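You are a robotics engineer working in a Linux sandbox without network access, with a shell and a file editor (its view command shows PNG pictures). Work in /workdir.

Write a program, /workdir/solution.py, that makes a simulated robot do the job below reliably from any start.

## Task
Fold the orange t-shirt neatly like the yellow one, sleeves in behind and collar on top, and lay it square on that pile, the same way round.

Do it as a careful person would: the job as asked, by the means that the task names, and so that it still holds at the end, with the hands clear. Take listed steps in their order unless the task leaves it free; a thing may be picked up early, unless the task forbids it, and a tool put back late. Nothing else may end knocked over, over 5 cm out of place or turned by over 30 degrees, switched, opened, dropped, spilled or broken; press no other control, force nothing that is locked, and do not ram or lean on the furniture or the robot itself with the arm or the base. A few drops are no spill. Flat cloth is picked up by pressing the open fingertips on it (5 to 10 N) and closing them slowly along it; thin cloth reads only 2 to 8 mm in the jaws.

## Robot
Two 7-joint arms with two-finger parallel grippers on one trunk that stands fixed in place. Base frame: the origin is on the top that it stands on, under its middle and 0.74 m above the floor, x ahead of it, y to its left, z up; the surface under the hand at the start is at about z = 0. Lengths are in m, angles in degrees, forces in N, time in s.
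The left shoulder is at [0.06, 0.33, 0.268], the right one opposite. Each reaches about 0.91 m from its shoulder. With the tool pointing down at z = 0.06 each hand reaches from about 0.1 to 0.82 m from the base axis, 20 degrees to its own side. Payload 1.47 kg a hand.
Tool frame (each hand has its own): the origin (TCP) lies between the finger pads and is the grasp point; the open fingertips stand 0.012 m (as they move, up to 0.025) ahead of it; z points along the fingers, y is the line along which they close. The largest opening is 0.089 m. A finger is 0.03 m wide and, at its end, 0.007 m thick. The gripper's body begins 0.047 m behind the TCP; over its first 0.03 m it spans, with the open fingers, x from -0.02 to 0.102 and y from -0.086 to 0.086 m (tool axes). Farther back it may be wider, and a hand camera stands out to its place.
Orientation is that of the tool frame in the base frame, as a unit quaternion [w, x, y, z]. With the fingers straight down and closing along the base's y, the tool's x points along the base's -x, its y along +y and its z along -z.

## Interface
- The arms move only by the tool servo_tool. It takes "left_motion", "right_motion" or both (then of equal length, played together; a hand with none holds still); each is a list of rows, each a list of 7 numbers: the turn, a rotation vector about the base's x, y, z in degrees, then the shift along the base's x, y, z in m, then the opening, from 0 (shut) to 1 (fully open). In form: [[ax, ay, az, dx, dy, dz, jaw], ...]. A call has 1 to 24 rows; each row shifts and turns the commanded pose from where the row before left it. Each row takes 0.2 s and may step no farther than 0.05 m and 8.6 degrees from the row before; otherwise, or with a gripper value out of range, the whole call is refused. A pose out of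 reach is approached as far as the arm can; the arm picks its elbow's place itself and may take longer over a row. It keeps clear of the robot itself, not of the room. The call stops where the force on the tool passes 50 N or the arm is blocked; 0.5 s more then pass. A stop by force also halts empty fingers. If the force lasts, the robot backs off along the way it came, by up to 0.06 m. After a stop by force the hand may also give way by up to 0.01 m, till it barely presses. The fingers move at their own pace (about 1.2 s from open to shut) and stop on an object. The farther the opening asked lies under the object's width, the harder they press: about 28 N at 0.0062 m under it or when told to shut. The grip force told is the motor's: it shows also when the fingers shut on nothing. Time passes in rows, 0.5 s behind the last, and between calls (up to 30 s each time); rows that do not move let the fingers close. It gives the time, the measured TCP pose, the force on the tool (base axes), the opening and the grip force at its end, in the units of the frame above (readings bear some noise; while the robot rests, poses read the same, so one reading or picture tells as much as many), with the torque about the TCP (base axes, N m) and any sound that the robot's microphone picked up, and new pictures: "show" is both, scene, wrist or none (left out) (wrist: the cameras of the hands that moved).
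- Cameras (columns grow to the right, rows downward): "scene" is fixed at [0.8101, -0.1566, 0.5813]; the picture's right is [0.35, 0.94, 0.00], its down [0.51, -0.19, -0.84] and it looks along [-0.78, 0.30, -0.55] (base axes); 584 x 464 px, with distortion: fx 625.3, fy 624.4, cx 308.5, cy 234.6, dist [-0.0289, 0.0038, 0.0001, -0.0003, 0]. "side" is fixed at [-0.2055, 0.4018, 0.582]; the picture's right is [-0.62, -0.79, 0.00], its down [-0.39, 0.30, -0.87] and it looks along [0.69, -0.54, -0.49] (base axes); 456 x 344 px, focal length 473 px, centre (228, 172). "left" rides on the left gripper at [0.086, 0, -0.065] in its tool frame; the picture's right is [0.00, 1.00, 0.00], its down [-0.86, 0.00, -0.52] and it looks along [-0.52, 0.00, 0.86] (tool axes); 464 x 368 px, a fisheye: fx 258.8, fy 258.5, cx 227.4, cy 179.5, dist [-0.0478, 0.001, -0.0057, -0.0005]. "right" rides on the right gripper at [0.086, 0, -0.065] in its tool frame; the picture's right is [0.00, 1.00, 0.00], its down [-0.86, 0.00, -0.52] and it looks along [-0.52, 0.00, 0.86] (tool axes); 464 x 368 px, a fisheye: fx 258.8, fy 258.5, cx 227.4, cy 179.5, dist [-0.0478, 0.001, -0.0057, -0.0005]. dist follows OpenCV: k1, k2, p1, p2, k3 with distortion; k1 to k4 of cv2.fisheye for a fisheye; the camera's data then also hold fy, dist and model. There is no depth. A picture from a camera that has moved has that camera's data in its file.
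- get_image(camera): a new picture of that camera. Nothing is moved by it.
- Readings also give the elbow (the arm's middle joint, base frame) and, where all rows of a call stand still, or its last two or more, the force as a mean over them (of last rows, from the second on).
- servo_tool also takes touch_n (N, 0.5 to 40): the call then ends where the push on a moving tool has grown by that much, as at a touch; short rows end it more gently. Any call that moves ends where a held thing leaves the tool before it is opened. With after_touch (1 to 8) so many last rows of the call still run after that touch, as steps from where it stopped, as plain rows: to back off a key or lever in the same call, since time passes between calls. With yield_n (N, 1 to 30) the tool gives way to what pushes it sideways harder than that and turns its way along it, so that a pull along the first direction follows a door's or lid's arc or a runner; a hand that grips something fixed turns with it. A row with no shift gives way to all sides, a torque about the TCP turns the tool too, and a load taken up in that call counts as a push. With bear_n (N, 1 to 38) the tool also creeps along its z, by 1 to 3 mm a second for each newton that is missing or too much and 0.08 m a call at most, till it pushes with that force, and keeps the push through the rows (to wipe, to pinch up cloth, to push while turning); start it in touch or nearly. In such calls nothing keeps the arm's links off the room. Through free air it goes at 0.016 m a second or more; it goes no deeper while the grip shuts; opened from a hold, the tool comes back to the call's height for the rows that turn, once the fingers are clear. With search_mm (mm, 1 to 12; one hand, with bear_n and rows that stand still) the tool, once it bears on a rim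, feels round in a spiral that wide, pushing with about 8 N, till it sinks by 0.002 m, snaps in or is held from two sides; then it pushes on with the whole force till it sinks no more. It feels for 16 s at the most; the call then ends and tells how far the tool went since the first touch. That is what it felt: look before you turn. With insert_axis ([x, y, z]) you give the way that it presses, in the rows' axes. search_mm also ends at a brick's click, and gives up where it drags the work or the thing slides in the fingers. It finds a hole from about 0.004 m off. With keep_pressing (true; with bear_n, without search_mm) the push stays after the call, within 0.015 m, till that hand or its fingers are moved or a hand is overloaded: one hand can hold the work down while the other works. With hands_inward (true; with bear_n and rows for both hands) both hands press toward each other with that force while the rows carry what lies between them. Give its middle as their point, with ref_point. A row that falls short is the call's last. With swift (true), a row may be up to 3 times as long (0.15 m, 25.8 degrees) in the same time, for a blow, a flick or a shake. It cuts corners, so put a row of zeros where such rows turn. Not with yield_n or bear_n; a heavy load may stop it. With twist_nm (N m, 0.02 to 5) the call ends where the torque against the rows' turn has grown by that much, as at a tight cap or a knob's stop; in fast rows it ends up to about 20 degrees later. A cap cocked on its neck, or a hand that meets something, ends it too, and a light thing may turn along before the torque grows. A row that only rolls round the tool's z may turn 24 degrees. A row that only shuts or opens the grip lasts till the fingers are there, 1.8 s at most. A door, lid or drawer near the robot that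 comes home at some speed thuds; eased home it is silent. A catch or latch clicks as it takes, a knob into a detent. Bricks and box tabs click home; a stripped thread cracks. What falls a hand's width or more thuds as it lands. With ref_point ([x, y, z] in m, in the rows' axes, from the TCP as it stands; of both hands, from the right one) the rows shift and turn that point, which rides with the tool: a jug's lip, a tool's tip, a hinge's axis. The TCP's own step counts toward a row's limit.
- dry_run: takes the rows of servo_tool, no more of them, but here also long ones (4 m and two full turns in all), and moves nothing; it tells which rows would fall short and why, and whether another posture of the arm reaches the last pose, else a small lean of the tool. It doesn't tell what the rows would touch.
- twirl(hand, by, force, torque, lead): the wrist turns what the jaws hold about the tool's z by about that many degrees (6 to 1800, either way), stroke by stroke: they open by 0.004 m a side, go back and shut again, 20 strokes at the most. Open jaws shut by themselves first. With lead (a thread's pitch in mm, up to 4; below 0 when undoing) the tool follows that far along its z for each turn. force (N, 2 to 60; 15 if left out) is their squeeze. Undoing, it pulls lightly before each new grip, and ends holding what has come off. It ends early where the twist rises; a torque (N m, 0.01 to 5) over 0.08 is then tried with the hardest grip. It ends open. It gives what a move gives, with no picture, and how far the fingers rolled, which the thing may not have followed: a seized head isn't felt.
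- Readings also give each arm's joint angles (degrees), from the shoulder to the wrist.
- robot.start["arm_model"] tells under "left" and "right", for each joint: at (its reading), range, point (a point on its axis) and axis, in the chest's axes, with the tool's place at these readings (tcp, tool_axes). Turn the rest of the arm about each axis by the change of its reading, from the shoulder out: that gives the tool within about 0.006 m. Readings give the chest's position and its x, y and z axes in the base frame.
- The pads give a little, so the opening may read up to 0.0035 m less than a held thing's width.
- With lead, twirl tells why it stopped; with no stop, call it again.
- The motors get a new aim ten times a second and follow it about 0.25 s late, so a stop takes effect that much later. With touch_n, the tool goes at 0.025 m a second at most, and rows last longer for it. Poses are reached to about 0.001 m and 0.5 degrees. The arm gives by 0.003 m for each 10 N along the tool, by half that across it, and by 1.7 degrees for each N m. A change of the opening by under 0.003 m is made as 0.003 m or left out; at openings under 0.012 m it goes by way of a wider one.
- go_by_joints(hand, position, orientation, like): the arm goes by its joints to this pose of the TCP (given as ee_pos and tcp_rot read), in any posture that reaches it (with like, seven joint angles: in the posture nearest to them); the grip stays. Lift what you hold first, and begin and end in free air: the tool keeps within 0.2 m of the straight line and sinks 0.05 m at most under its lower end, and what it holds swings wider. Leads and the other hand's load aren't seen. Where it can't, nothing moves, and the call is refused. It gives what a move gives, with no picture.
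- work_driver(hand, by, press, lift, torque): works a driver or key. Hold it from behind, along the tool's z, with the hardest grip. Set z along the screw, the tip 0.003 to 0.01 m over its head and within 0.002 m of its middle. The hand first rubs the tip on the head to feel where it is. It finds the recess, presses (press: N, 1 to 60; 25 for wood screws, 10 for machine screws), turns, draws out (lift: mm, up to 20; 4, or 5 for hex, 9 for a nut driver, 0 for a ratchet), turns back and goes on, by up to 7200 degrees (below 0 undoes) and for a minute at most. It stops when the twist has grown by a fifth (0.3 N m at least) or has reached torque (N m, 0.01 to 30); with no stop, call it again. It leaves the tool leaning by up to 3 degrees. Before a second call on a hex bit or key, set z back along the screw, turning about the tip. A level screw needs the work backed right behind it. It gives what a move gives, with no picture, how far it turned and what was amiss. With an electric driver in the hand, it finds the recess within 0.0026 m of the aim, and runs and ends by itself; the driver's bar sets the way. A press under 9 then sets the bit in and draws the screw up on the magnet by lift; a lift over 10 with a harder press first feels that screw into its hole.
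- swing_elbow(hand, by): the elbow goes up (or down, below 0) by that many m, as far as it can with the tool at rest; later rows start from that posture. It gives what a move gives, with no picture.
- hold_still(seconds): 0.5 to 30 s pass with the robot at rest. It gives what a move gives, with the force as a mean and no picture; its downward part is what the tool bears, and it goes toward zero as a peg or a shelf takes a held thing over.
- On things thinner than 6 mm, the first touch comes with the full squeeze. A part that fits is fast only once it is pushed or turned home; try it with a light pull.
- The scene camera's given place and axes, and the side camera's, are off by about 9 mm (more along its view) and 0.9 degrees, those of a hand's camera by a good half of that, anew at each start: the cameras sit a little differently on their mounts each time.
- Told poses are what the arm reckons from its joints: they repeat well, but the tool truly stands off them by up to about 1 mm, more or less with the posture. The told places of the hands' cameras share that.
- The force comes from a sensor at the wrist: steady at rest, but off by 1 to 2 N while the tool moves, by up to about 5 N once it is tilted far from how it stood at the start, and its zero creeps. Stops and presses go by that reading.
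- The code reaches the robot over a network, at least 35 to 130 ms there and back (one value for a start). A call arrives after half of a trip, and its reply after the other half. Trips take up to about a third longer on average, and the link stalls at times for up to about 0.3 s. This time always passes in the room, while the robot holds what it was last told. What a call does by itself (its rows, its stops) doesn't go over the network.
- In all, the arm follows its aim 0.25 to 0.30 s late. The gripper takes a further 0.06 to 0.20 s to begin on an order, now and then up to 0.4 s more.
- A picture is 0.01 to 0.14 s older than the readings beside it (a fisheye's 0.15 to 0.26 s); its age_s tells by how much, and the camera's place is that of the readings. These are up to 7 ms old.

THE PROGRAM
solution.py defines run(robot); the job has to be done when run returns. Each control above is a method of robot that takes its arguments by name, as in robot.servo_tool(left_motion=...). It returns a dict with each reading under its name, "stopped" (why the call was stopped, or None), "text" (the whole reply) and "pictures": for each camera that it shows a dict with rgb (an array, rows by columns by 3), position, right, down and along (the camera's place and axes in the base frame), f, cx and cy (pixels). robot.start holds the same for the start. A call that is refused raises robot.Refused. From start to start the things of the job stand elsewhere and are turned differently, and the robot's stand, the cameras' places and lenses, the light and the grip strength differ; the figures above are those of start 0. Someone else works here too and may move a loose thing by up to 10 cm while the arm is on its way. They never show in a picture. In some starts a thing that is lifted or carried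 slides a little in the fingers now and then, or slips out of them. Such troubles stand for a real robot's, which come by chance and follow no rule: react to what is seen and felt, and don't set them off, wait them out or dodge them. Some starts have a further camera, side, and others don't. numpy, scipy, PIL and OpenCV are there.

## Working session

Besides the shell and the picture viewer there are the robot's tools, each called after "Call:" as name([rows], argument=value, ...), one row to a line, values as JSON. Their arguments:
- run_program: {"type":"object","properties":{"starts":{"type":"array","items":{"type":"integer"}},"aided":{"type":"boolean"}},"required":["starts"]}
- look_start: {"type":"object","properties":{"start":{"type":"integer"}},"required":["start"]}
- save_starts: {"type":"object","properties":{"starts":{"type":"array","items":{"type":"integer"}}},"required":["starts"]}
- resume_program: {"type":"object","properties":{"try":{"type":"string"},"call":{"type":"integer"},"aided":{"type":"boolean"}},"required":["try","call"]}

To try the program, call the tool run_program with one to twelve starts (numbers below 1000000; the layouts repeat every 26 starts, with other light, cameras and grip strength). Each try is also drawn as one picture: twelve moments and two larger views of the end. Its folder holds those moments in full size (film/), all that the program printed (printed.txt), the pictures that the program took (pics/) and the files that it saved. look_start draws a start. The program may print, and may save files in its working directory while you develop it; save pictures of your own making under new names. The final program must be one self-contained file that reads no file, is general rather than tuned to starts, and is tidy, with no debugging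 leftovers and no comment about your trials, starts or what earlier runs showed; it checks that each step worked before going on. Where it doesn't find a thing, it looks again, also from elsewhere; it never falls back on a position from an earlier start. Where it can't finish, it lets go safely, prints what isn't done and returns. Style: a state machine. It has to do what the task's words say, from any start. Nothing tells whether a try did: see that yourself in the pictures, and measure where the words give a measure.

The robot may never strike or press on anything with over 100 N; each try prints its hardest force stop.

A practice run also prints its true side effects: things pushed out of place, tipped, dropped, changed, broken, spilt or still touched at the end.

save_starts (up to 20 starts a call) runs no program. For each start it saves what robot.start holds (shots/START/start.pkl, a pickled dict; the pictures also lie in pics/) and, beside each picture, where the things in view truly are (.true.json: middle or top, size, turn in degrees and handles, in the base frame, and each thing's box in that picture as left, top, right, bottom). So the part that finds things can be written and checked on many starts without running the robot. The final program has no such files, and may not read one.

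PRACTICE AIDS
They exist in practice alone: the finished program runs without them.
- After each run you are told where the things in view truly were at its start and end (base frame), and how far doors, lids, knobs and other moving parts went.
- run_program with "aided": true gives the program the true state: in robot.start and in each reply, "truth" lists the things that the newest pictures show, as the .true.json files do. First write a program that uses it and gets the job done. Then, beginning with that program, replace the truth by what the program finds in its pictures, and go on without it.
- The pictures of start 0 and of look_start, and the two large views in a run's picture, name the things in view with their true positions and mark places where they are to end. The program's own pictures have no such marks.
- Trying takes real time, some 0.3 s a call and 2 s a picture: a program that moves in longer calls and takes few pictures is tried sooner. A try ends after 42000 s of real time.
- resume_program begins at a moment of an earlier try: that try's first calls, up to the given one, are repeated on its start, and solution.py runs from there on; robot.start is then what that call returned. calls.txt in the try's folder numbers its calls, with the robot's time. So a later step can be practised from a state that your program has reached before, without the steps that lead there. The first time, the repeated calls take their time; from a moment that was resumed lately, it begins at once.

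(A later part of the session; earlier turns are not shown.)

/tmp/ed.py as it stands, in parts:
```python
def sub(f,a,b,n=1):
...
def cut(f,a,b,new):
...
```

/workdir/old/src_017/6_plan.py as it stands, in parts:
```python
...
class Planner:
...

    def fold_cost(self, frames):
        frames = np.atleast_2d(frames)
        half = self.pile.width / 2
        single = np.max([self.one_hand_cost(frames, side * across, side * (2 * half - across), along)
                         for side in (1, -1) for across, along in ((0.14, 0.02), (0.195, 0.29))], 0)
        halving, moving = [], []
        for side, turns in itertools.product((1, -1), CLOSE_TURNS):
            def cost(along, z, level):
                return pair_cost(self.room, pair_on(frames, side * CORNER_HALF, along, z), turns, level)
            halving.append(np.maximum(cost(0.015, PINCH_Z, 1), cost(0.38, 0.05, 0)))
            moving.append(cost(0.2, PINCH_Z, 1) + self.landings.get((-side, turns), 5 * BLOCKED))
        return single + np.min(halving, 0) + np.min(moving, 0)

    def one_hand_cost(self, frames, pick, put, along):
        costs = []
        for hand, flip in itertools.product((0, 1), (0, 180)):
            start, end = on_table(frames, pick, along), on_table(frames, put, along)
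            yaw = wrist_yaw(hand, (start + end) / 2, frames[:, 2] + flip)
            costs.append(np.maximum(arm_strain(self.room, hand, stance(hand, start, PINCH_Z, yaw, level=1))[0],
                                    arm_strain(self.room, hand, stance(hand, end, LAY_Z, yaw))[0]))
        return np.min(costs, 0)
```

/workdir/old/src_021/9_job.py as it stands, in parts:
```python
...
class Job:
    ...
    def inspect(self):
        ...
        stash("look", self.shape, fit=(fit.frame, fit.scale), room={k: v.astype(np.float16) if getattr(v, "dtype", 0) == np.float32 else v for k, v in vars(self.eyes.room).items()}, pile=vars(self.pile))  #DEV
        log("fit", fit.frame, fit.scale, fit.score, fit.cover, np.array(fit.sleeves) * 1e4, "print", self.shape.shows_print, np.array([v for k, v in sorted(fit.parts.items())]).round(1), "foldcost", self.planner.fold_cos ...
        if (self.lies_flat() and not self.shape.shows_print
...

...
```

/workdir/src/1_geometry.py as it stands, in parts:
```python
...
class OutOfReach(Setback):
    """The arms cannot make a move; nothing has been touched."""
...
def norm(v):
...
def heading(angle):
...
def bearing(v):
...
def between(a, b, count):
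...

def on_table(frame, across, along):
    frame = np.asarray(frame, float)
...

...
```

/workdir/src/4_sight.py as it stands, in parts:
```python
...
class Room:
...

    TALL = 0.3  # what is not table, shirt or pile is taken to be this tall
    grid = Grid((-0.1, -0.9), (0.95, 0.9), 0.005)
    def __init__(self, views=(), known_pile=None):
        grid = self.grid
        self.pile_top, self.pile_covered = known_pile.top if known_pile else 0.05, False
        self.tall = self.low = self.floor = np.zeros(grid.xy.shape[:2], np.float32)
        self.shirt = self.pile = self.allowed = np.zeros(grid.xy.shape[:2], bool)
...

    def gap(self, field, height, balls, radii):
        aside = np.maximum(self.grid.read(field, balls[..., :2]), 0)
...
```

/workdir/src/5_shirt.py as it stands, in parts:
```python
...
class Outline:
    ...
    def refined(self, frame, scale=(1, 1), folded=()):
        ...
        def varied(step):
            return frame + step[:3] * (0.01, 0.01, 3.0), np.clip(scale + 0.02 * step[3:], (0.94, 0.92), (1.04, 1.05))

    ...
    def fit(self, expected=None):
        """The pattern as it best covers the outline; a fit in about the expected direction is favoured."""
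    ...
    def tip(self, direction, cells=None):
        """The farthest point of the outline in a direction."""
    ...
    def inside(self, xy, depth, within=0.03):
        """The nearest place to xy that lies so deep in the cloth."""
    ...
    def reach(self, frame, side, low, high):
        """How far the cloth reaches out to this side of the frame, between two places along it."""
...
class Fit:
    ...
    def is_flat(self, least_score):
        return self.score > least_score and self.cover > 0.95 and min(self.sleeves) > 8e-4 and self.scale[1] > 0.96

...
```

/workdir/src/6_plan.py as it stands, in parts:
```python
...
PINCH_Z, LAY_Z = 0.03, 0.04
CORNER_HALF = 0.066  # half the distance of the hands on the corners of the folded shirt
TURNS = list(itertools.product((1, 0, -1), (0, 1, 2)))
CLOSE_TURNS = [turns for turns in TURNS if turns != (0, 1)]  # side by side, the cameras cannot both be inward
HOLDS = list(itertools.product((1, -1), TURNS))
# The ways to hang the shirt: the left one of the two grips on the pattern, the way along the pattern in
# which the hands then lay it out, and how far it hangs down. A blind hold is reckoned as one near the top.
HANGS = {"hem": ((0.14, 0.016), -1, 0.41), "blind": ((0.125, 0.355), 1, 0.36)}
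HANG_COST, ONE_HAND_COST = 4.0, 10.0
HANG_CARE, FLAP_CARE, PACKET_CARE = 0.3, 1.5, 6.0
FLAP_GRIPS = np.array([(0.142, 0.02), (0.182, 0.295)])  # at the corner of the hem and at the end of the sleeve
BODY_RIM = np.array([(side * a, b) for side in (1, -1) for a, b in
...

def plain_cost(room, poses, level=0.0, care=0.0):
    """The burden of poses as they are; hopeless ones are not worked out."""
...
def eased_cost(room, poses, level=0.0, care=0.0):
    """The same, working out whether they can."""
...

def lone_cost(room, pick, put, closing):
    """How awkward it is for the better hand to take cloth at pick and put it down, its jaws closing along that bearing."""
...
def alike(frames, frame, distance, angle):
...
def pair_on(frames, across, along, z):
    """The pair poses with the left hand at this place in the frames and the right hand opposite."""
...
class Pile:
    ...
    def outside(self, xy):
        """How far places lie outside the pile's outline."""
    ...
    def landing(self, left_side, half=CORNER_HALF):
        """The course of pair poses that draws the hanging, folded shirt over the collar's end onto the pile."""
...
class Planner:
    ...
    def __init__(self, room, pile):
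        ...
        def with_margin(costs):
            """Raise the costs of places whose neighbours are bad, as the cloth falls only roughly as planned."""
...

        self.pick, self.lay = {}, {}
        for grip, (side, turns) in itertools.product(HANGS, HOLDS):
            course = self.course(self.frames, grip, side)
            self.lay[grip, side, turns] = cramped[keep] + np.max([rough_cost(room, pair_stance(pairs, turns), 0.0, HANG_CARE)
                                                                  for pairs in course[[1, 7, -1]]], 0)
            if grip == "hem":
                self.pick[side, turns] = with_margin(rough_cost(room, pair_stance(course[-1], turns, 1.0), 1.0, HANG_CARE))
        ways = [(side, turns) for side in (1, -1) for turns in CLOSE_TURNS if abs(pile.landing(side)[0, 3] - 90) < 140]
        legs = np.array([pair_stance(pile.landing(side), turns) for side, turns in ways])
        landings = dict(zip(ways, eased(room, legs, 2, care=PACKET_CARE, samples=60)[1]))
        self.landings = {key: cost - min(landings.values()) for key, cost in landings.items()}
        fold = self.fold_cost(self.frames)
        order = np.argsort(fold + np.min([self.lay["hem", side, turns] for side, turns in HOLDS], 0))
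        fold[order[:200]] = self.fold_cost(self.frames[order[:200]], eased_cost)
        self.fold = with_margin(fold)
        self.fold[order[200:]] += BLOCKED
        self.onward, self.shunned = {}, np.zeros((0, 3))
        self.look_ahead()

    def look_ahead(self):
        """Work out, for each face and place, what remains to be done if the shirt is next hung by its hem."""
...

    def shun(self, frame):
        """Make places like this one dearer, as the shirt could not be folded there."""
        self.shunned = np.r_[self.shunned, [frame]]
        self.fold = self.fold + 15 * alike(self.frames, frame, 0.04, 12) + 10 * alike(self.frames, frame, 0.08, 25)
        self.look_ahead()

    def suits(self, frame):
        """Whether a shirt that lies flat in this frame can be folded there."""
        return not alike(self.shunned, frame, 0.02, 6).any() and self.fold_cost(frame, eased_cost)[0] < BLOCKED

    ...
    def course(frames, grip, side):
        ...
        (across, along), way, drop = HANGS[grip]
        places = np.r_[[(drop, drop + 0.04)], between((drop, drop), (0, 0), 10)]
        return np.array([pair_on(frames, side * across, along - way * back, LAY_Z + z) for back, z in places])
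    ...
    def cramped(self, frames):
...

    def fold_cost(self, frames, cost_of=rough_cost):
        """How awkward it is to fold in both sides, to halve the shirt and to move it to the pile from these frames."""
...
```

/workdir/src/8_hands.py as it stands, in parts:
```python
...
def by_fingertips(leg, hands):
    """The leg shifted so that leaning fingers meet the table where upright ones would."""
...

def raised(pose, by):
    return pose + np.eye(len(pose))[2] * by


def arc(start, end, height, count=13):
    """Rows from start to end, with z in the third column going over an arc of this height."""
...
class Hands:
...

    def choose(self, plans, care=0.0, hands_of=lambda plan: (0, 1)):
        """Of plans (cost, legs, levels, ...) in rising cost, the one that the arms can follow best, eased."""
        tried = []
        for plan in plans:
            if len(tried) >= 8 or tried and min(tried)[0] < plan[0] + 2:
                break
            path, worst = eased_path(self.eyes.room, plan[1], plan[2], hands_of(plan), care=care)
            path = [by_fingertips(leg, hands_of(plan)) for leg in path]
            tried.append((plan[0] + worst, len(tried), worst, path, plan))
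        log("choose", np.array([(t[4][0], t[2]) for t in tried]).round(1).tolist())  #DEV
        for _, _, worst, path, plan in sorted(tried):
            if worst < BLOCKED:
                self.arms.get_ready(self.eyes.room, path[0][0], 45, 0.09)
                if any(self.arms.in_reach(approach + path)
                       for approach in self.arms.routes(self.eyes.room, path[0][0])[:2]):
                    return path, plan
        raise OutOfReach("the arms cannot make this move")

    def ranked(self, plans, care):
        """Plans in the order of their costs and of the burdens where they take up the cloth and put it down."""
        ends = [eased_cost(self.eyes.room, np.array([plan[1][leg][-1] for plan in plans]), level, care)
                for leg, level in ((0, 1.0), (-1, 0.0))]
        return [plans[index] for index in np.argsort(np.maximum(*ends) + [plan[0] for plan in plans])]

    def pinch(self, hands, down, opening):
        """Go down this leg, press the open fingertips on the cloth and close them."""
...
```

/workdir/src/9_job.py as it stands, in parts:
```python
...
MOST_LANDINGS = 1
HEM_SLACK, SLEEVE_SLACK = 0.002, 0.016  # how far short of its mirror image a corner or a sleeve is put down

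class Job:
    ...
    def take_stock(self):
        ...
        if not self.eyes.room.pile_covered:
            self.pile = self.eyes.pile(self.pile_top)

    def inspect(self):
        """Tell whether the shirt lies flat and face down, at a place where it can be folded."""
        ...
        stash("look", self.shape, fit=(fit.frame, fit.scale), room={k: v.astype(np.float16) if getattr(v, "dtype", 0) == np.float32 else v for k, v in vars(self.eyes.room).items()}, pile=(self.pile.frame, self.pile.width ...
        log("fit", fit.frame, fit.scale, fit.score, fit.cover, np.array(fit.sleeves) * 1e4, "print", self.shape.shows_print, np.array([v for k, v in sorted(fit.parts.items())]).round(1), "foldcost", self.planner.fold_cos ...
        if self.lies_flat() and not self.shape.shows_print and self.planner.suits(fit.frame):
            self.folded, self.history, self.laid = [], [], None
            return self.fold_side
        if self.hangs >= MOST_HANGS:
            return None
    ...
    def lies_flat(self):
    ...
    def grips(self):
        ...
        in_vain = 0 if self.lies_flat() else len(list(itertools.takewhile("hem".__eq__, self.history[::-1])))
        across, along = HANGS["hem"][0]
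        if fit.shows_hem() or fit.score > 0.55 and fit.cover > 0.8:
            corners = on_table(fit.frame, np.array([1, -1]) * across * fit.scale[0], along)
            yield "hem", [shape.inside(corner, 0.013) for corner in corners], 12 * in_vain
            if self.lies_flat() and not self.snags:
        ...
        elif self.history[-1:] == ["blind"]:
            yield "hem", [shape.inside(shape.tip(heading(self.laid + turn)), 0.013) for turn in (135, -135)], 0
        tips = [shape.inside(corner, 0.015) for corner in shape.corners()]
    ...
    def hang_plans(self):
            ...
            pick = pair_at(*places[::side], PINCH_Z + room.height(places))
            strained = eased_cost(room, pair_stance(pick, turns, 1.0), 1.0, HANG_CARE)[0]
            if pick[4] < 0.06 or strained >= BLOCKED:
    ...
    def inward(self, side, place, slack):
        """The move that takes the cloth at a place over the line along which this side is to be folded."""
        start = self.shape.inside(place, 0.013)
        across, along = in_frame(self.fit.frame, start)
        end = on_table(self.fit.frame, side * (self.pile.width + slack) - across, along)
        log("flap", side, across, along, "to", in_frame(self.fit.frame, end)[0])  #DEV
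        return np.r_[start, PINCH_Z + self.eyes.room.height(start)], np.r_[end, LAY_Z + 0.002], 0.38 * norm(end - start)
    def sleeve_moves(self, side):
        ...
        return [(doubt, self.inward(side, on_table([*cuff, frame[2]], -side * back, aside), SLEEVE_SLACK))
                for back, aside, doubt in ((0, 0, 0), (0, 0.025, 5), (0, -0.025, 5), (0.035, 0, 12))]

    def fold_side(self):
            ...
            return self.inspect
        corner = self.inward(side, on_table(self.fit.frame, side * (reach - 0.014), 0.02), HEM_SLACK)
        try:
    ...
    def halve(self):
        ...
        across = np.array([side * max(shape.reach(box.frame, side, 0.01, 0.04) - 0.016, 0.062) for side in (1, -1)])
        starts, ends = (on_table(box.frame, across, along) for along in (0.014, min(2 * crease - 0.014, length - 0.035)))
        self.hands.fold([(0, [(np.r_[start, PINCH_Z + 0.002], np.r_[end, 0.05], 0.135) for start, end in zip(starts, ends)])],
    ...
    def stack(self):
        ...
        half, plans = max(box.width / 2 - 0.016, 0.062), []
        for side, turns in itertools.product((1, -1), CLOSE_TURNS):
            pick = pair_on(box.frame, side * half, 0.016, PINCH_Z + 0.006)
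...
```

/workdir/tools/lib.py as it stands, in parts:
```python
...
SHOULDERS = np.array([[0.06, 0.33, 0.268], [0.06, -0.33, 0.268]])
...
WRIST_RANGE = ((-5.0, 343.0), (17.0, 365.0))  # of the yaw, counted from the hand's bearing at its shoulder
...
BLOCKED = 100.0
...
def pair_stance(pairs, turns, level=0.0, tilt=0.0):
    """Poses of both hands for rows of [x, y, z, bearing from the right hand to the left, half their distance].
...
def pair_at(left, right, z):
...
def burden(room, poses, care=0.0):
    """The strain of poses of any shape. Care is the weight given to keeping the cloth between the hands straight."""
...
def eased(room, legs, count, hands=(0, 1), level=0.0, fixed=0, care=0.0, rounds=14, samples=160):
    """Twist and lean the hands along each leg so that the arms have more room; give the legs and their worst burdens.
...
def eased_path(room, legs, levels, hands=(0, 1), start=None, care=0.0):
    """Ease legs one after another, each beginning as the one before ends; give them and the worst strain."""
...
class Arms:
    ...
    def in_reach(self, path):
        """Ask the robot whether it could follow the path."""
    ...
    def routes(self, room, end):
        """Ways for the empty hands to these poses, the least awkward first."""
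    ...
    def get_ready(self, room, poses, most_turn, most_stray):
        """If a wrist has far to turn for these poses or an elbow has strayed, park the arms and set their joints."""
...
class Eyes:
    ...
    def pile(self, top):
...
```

View /workdir/view/a.png

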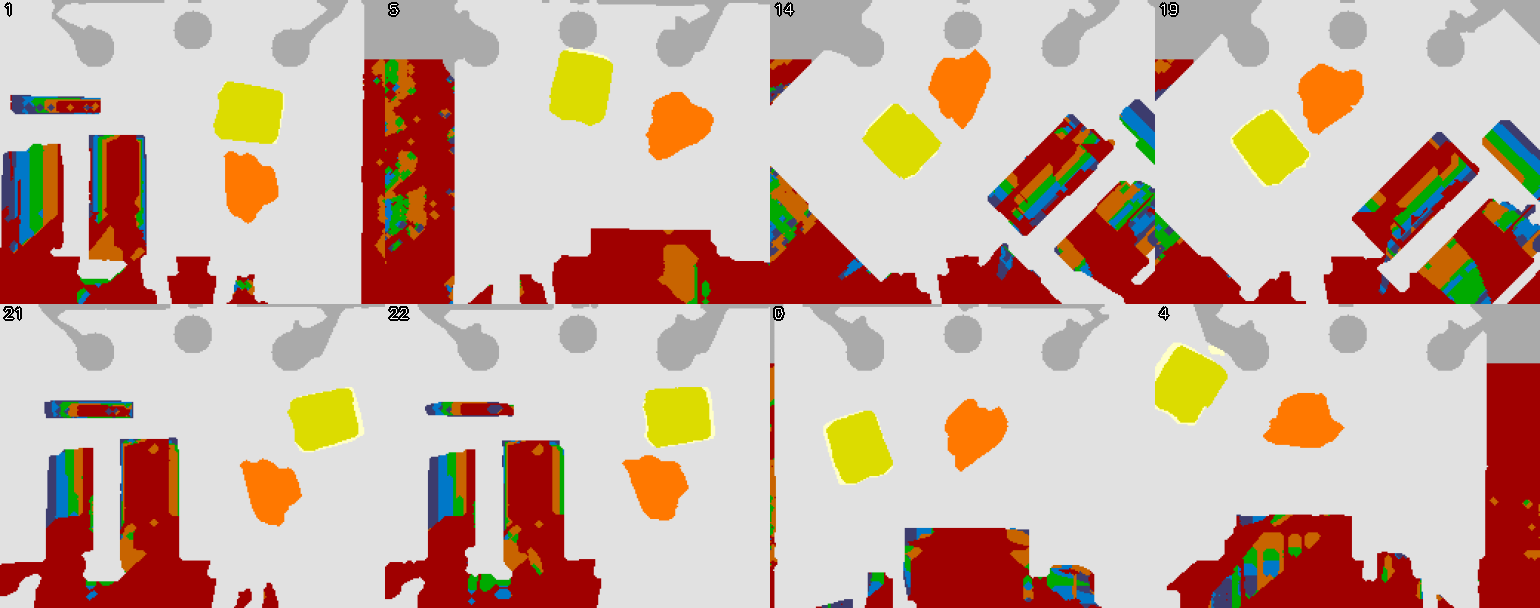

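```bash
cd /workdir && cat > /tmp/e24.py <<'EOF'
import sys; sys.path.insert(0,'tools')
from ed import *
P='src/6_plan.py'
cut(P,"def plain_cost(","def lone_cost(",'''def plain_cost(room, poses, care):
    """The burden of poses as they are; hopeless ones are not worked out."""
    out, line = poses[..., :2] - SHOULDERS[:, :2], poses[..., 0, :2] - poses[..., 1, :2]
    turns = poses[..., 3] - bearing(out)
    low, high = np.array(WRIST_RANGE).T
    hopeful = ((turns > low) & (turns < high) & (norm(out) < 0.9)).all((0, -1)) & (line[..., 1] > -0.77 * norm(line)).all(0)
    costs = np.full(poses.shape[:-2], 9 * BLOCKED)
    if hopeful.any():
        costs[:, hopeful] = burden(room, poses[:, hopeful], care)
    return costs


def least_cost(room, ways, levels, care, extras=0.0):
    """For each case, the worst burden on the best way. The poses are given by ways, stages and cases.

    Where every way is blocked, the hands are twisted and leant to see whether that frees one.
    """
    poses = np.swapaxes(ways, 0, 1)
    costs = plain_cost(room, poses, care)
    totals = costs.max(0) + extras
    doubtful = (totals.min(0) >= BLOCKED) & (totals < 3.5 * BLOCKED) & (totals.argsort(0).argsort(0) < 3)
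    for cost, stage, level in zip(costs, poses, levels):
        rows = doubtful & (cost >= BLOCKED)
        if rows.any():
            cost[rows] = 2 + eased(room, stage[rows, None], 1, level=level, care=care, rounds=5, samples=16)[1]
            doubtful &= cost < BLOCKED
    return (costs.max(0) + extras).min(0)


''')
cut(P,"        self.pick, self.lay = {}, {}","    def look_ahead(",'''        self.pick, self.lay = {}, {}
        for grip, (side, turns) in itertools.product(HANGS, HOLDS):
            course = self.course(self.frames, grip, side)
            stages = [pair_stance(pairs, turns) for pairs in course[[-1, -4, 1, 12]]]
            self.lay[grip, side, turns] = cramped[keep] + least_cost(room, [stages], [0.0] * 4, HANG_CARE)
            if grip == "hem":
                stages = [pair_stance(raised(course[-1], PINCH_Z - LAY_Z), turns, 1.0)]
                self.pick[side, turns] = with_margin(least_cost(room, [stages], [1.0], HANG_CARE))
        ways = [(side, turns) for side in (1, -1) for turns in CLOSE_TURNS if abs(pile.landing(side)[0, 3] - 90) < 140]
        legs = np.array([pair_stance(pile.landing(side), turns) for side, turns in ways])
        landings = dict(zip(ways, eased(room, legs, 2, care=PACKET_CARE, samples=60)[1]))
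        self.landings = {key: cost - min(landings.values()) for key, cost in landings.items()}
        self.fold = with_margin(self.fold_cost(self.frames))
        self.onward, self.shunned = {}, np.zeros((0, 3))
        self.look_ahead()

''')
cut(P,"    def shun(","    def suits(",'''    def shun(self, frame):
        """Make places like this one dearer, as the shirt lay flat there and could not be folded."""
        self.shunned = np.r_[self.shunned, [frame]]
        for key in self.lay:
            self.lay[key] = self.lay[key] + 10 * alike(self.frames, frame, 0.035, 10) + 5 * alike(self.frames, frame, 0.07, 25)
        self.look_ahead()

''')
sub(P,"self.fold_cost(frame, eased_cost)[0] < BLOCKED","self.fold_cost(frame)[0] < BLOCKED")
sub(P,"between((drop, drop), (0, 0), 10)]","between((drop, drop), (0, 0), 20)]")
cut(P,"    def fold_cost(",None,'''    def fold_cost(self, frames):
        """How awkward it is to fold in both sides, to halve the shirt and to move it to the pile from these frames."""
        frames = np.atleast_2d(frames)
        total = np.zeros(len(frames))
        for step in (self.moving_cost, self.halving_cost, self.flap_cost, lambda part: self.flap_cost(part, -1)):
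            left = total < BLOCKED
            if left.any():
                total[left] += step(frames[left])
        return total

    def flap_cost(self, frames, side=1):
        picks = [on_table(frames, side * across, along) for across, along in FLAP_GRIPS]
        puts = [on_table(frames, side * (self.pile.width - across), along) for across, along in FLAP_GRIPS]
        ways = [(pair_stance(pair_at(*picks[::order], PINCH_Z), turns, 1.0), pair_stance(pair_at(*puts[::order], LAY_Z), turns))
                for order, turns in HOLDS]
        singly = sum(lone_cost(self.room, pick, put, frames[:, 2] + 90) for pick, put in zip(picks, puts))
        return np.minimum(least_cost(self.room, ways, (1.0, 0.0), FLAP_CARE), ONE_HAND_COST + singly)

    def halving_cost(self, frames):
        ways = [[pair_stance(pair_on(frames, side * CORNER_HALF, along, LAY_Z), turns, level)
                 for along, level in ((0.008, 1.0), (0.37, 0.0))] for side, turns in CLOSE_HOLDS]
        return least_cost(self.room, ways, (1.0, 0.0), PACKET_CARE / 2)

    def moving_cost(self, frames):
        ways = [[pair_stance(pair_on(frames, side * CORNER_HALF, 0.22, LAY_Z), turns, 1.0)] for side, turns in CLOSE_HOLDS]
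        landings = [[self.landings.get((-side, turns), 5 * BLOCKED)] for side, turns in CLOSE_HOLDS]
        return least_cost(self.room, ways, (1.0,), PACKET_CARE, np.array(landings))
''')
sub(P,"""CLOSE_TURNS = [turns for turns in TURNS if turns != (0, 1)]  # side by side, the cameras cannot both be inward
HOLDS = list(itertools.product((1, -1), TURNS))
""","""HOLDS = list(itertools.product((1, -1), TURNS))
CLOSE_HOLDS = [hold for hold in HOLDS if hold[1] != (0, 1)]  # side by side, the cameras cannot both be inward
""")
sub(P,"[(side, turns) for side in (1, -1) for turns in CLOSE_TURNS if abs(","[(side, turns) for side, turns in CLOSE_HOLDS if abs(")
sub(P,'"hem": ((0.14, 0.016), -1, 0.41)','"hem": ((0.14, EDGE_INSET), -1, 0.42)')
sub(P,"CORNER_HALF = ","EDGE_INSET = 0.005  # of a grip from the cloth's edge; a deeper one leaves the edge turned over\nCORNER_HALF = ")
sub(P,"[(0.142, 0.02), (0.182, 0.295)]","[(0.15, 0.018), (0.19, 0.295)]")
sub(P,"[:3000]","[:2000]")
H='src/8_hands.py'
cut(H,"def raised(","def arc(","")
sub('src/1_geometry.py',"def on_table(",'''def raised(pose, by):
    return pose + np.eye(pose.shape[-1])[2] * by


def on_table(''')
cut(H,"    def choose(","    def pinch(",'''    def choose(self, plans, care=0.0, hands_of=lambda plan: (0, 1)):
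        """Of plans (cost, legs, levels, ...) in rising cost, the one that the arms can follow best, eased."""
        room, plans = self.eyes.room, iter(plans)
        for _ in range(5):
            tried = []
            for plan in itertools.islice(plans, 8):
                path, worst = eased_path(room, plan[1], plan[2], hands_of(plan), care=care)
                tried.append((plan[0] + worst, len(tried), worst, [by_fingertips(leg, hands_of(plan)) for leg in path], plan))
                if min(tried)[0] < plan[0] + 2:
                    break
            log("choose", np.array([(t[4][0], t[2]) for t in tried]).round().astype(int).tolist())  #DEV
            for _, _, worst, path, plan in sorted(tried):
                if worst < BLOCKED:
                    self.arms.get_ready(room, path[0][0], 45, 0.09)
                    if any(self.arms.in_reach(approach + path) for approach in self.arms.routes(room, path[0][0])[:2]):
                        return path, plan
        raise OutOfReach("the arms cannot make this move")

    def ranked(self, plans, care):
        """The hopeful plans, in the order of their costs and of the burdens where they take up and put down the cloth."""
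        ends = [[plan[1][leg][-1] for plan in plans] for leg in (0, -1)]
        costs = least_cost(self.eyes.room, [ends], (1.0, 0.0), care) + [plan[0] for plan in plans]
        return [plans[index] for index in np.argsort(costs)[:12] if costs[index] < 3.5 * BLOCKED]

''')
J='src/9_job.py'
sub(J,"strained = eased_cost(room, pair_stance(pick, turns, 1.0), 1.0, HANG_CARE)[0]","strained = least_cost(room, [[pair_stance(pick, turns, 1.0)]], (1.0,), HANG_CARE)[0]")
sub(J,"self.planner.fold_cost(fit.frame, eased_cost)","self.planner.fold_cost(fit.frame)")
sub(J,"for side, turns in itertools.product((1, -1), CLOSE_TURNS):","for side, turns in CLOSE_HOLDS:")
sub(J,"""        if self.lies_flat() and not self.shape.shows_print and self.planner.suits(fit.frame):
            self.folded, self.history, self.laid = [], [], None
            return self.fold_side
""","""        if self.lies_flat() and not self.shape.shows_print:
            if self.planner.suits(fit.frame):
                self.folded, self.history, self.laid = [], [], None
                return self.fold_side
            self.planner.shun(fit.frame)
""")
sub(J,"""        across, along = HANGS["hem"][0]
""","")
sub(J,"""            corners = on_table(fit.frame, np.array([1, -1]) * across * fit.scale[0], along)
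            yield "hem", [shape.inside(corner, 0.013) for corner in corners], 12 * in_vain""","""            corners = on_table(fit.frame, np.array([1, -1]) * HANGS["hem"][0][0] * fit.scale[0], -0.01)
            yield "hem", [shape.inside(corner, EDGE_INSET) for corner in corners], 12 * in_vain""")
sub(J,"""            yield "hem", [shape.inside(shape.tip(heading(self.laid + turn)), 0.013) for turn in (135, -135)], 0""",
"""            corners = [shape.inside(shape.tip(heading(self.laid + turn)), 0.014) for turn in (135, -135)]
            yield "hem", [shape.inside(corner - 0.025 * heading(self.laid), EDGE_INSET) for corner in corners], 0""")
sub(J,"            self.pile = self.eyes.pile(self.pile_top)\n","            self.pile = self.eyes.pile(self.pile_top)\n        self.eyes.room.add_pile(self.pile)\n")
sub(J,"start = self.shape.inside(place, 0.013)","start = self.shape.inside(place, EDGE_INSET + 0.001)")
sub(J,"side * (reach - 0.014), 0.02)","side * reach, 0.019)")
sub(J,"        end = on_table(self.fit.frame, side * (self.pile.width + slack) - across, along)\n",
"""        if -side in self.folded:
            first = np.median([self.shape.reach(self.fit.frame, -side, u, u + 0.02) for u in np.arange(0.04, 0.34, 0.03)])
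            slack += np.clip(self.pile.width - SLIMNESS - 2 * first, -0.016, 0.016)
        end = on_table(self.fit.frame, side * (self.pile.width + slack) - across, along)
""")
sub(J,"HEM_SLACK, SLEEVE_SLACK = 0.002, 0.016  #","SLIMNESS = 0.016  # by so much the shirt is folded narrower than the pile, since it spreads as it is moved\nHEM_SLACK, SLEEVE_SLACK = 0.004, 0.016  #")
sub(J,"for along in (0.014, min(2 * crease - 0.014, length - 0.035)))","for along in (0.008, min(2 * crease - 0.008, length - 0.03)))")
sub(J,"((0, 0, 0), (0, 0.025, 5), (0, -0.025, 5), (0.035, 0, 12))","((0, 0, 0), (0, 0.025, 5), (0, -0.025, 5), (0.04, 0, 12))")
S='src/4_sight.py'
sub(S,"TALL = 0.3 ","TALL = 0.28 ")
sub(S,"    def gap(self,",'''    def add_pile(self, pile):
        self.pile_top, self.low = pile.top, np.minimum(self.low, pile.outside(self.grid.xy) - 0.004).astype(np.float32)

    def gap(self,''')
sub(S,"        self.pile_top, self.pile_covered = known_pile.top if known_pile else 0.05, False\n","        self.pile_top, self.pile_covered = known_pile.top if known_pile else 0.05, False\n")
sub('src/5_shirt.py',"self.scale[1] > 0.96","self.scale[1] > 0.995")
sub('src/5_shirt.py',"(0.94, 0.92), (1.04, 1.05))","(0.94, 0.92), (1.04, 1.06))")
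EOF
python /tmp/e24.py && python tools/build.py lib && export OMP_NUM_THREADS=1 OPENBLAS_NUM_THREADS=1 && python tools/replan.py 022 79 83:2 97:2 84 101 | sed -E 's/land \{[^}]*\}//'
```

```text
79 n 973 ok 16  | [0.65, 0.07, 105.0] lay 12 fold 49 | [0.55, 0.35, 285.0] lay 5 fold 61 | [0.73, 0.07, 120.0] lay 9 fold 59 16s
83 n 1648 ok 17  | [0.56, 0.35, 180.0] lay 7 fold 32 | [0.53, 0.03, 240.0] lay 13 fold 29 | [0.61, 0.03, 240.0] lay 8 fold 43 24s
97 n 269 ok 11  | [0.14, 0.21, 300.0] lay 11 fold 27 | [0.23, 0.21, 270.0] lay 14 fold 41 | [0.08, 0.22, 315.0] lay 15 fold 47 9s
84 n 2000 ok 299  | [0.47, 0.27, 225.0] lay 3 fold 13 | [0.55, 0.1, 165.0] lay 3 fold 13 | [0.51, 0.02, 150.0] lay 3 fold 15 27s
101 n 2000 ok 814  | [0.46, 0.23, 240.0] lay 3 fold 6 | [0.47, 0.17, 225.0] lay 3 fold 7 | [0.51, 0.02, 150.0] lay 2 fold 8 30s
```

```bash
cd /workdir; ls; wc -l src/*
```

```text
old
pics
runs
shots
solution.py
src
start0
tools
view
   64 src/0_dev.py
   86 src/1_geometry.py
  207 src/2_model.py
  209 src/3_arms.py
  176 src/4_sight.py
  183 src/5_shirt.py
  210 src/6_plan.py
   98 src/7_eyes.py
  198 src/8_hands.py
  298 src/9_job.py
 1729 total
```

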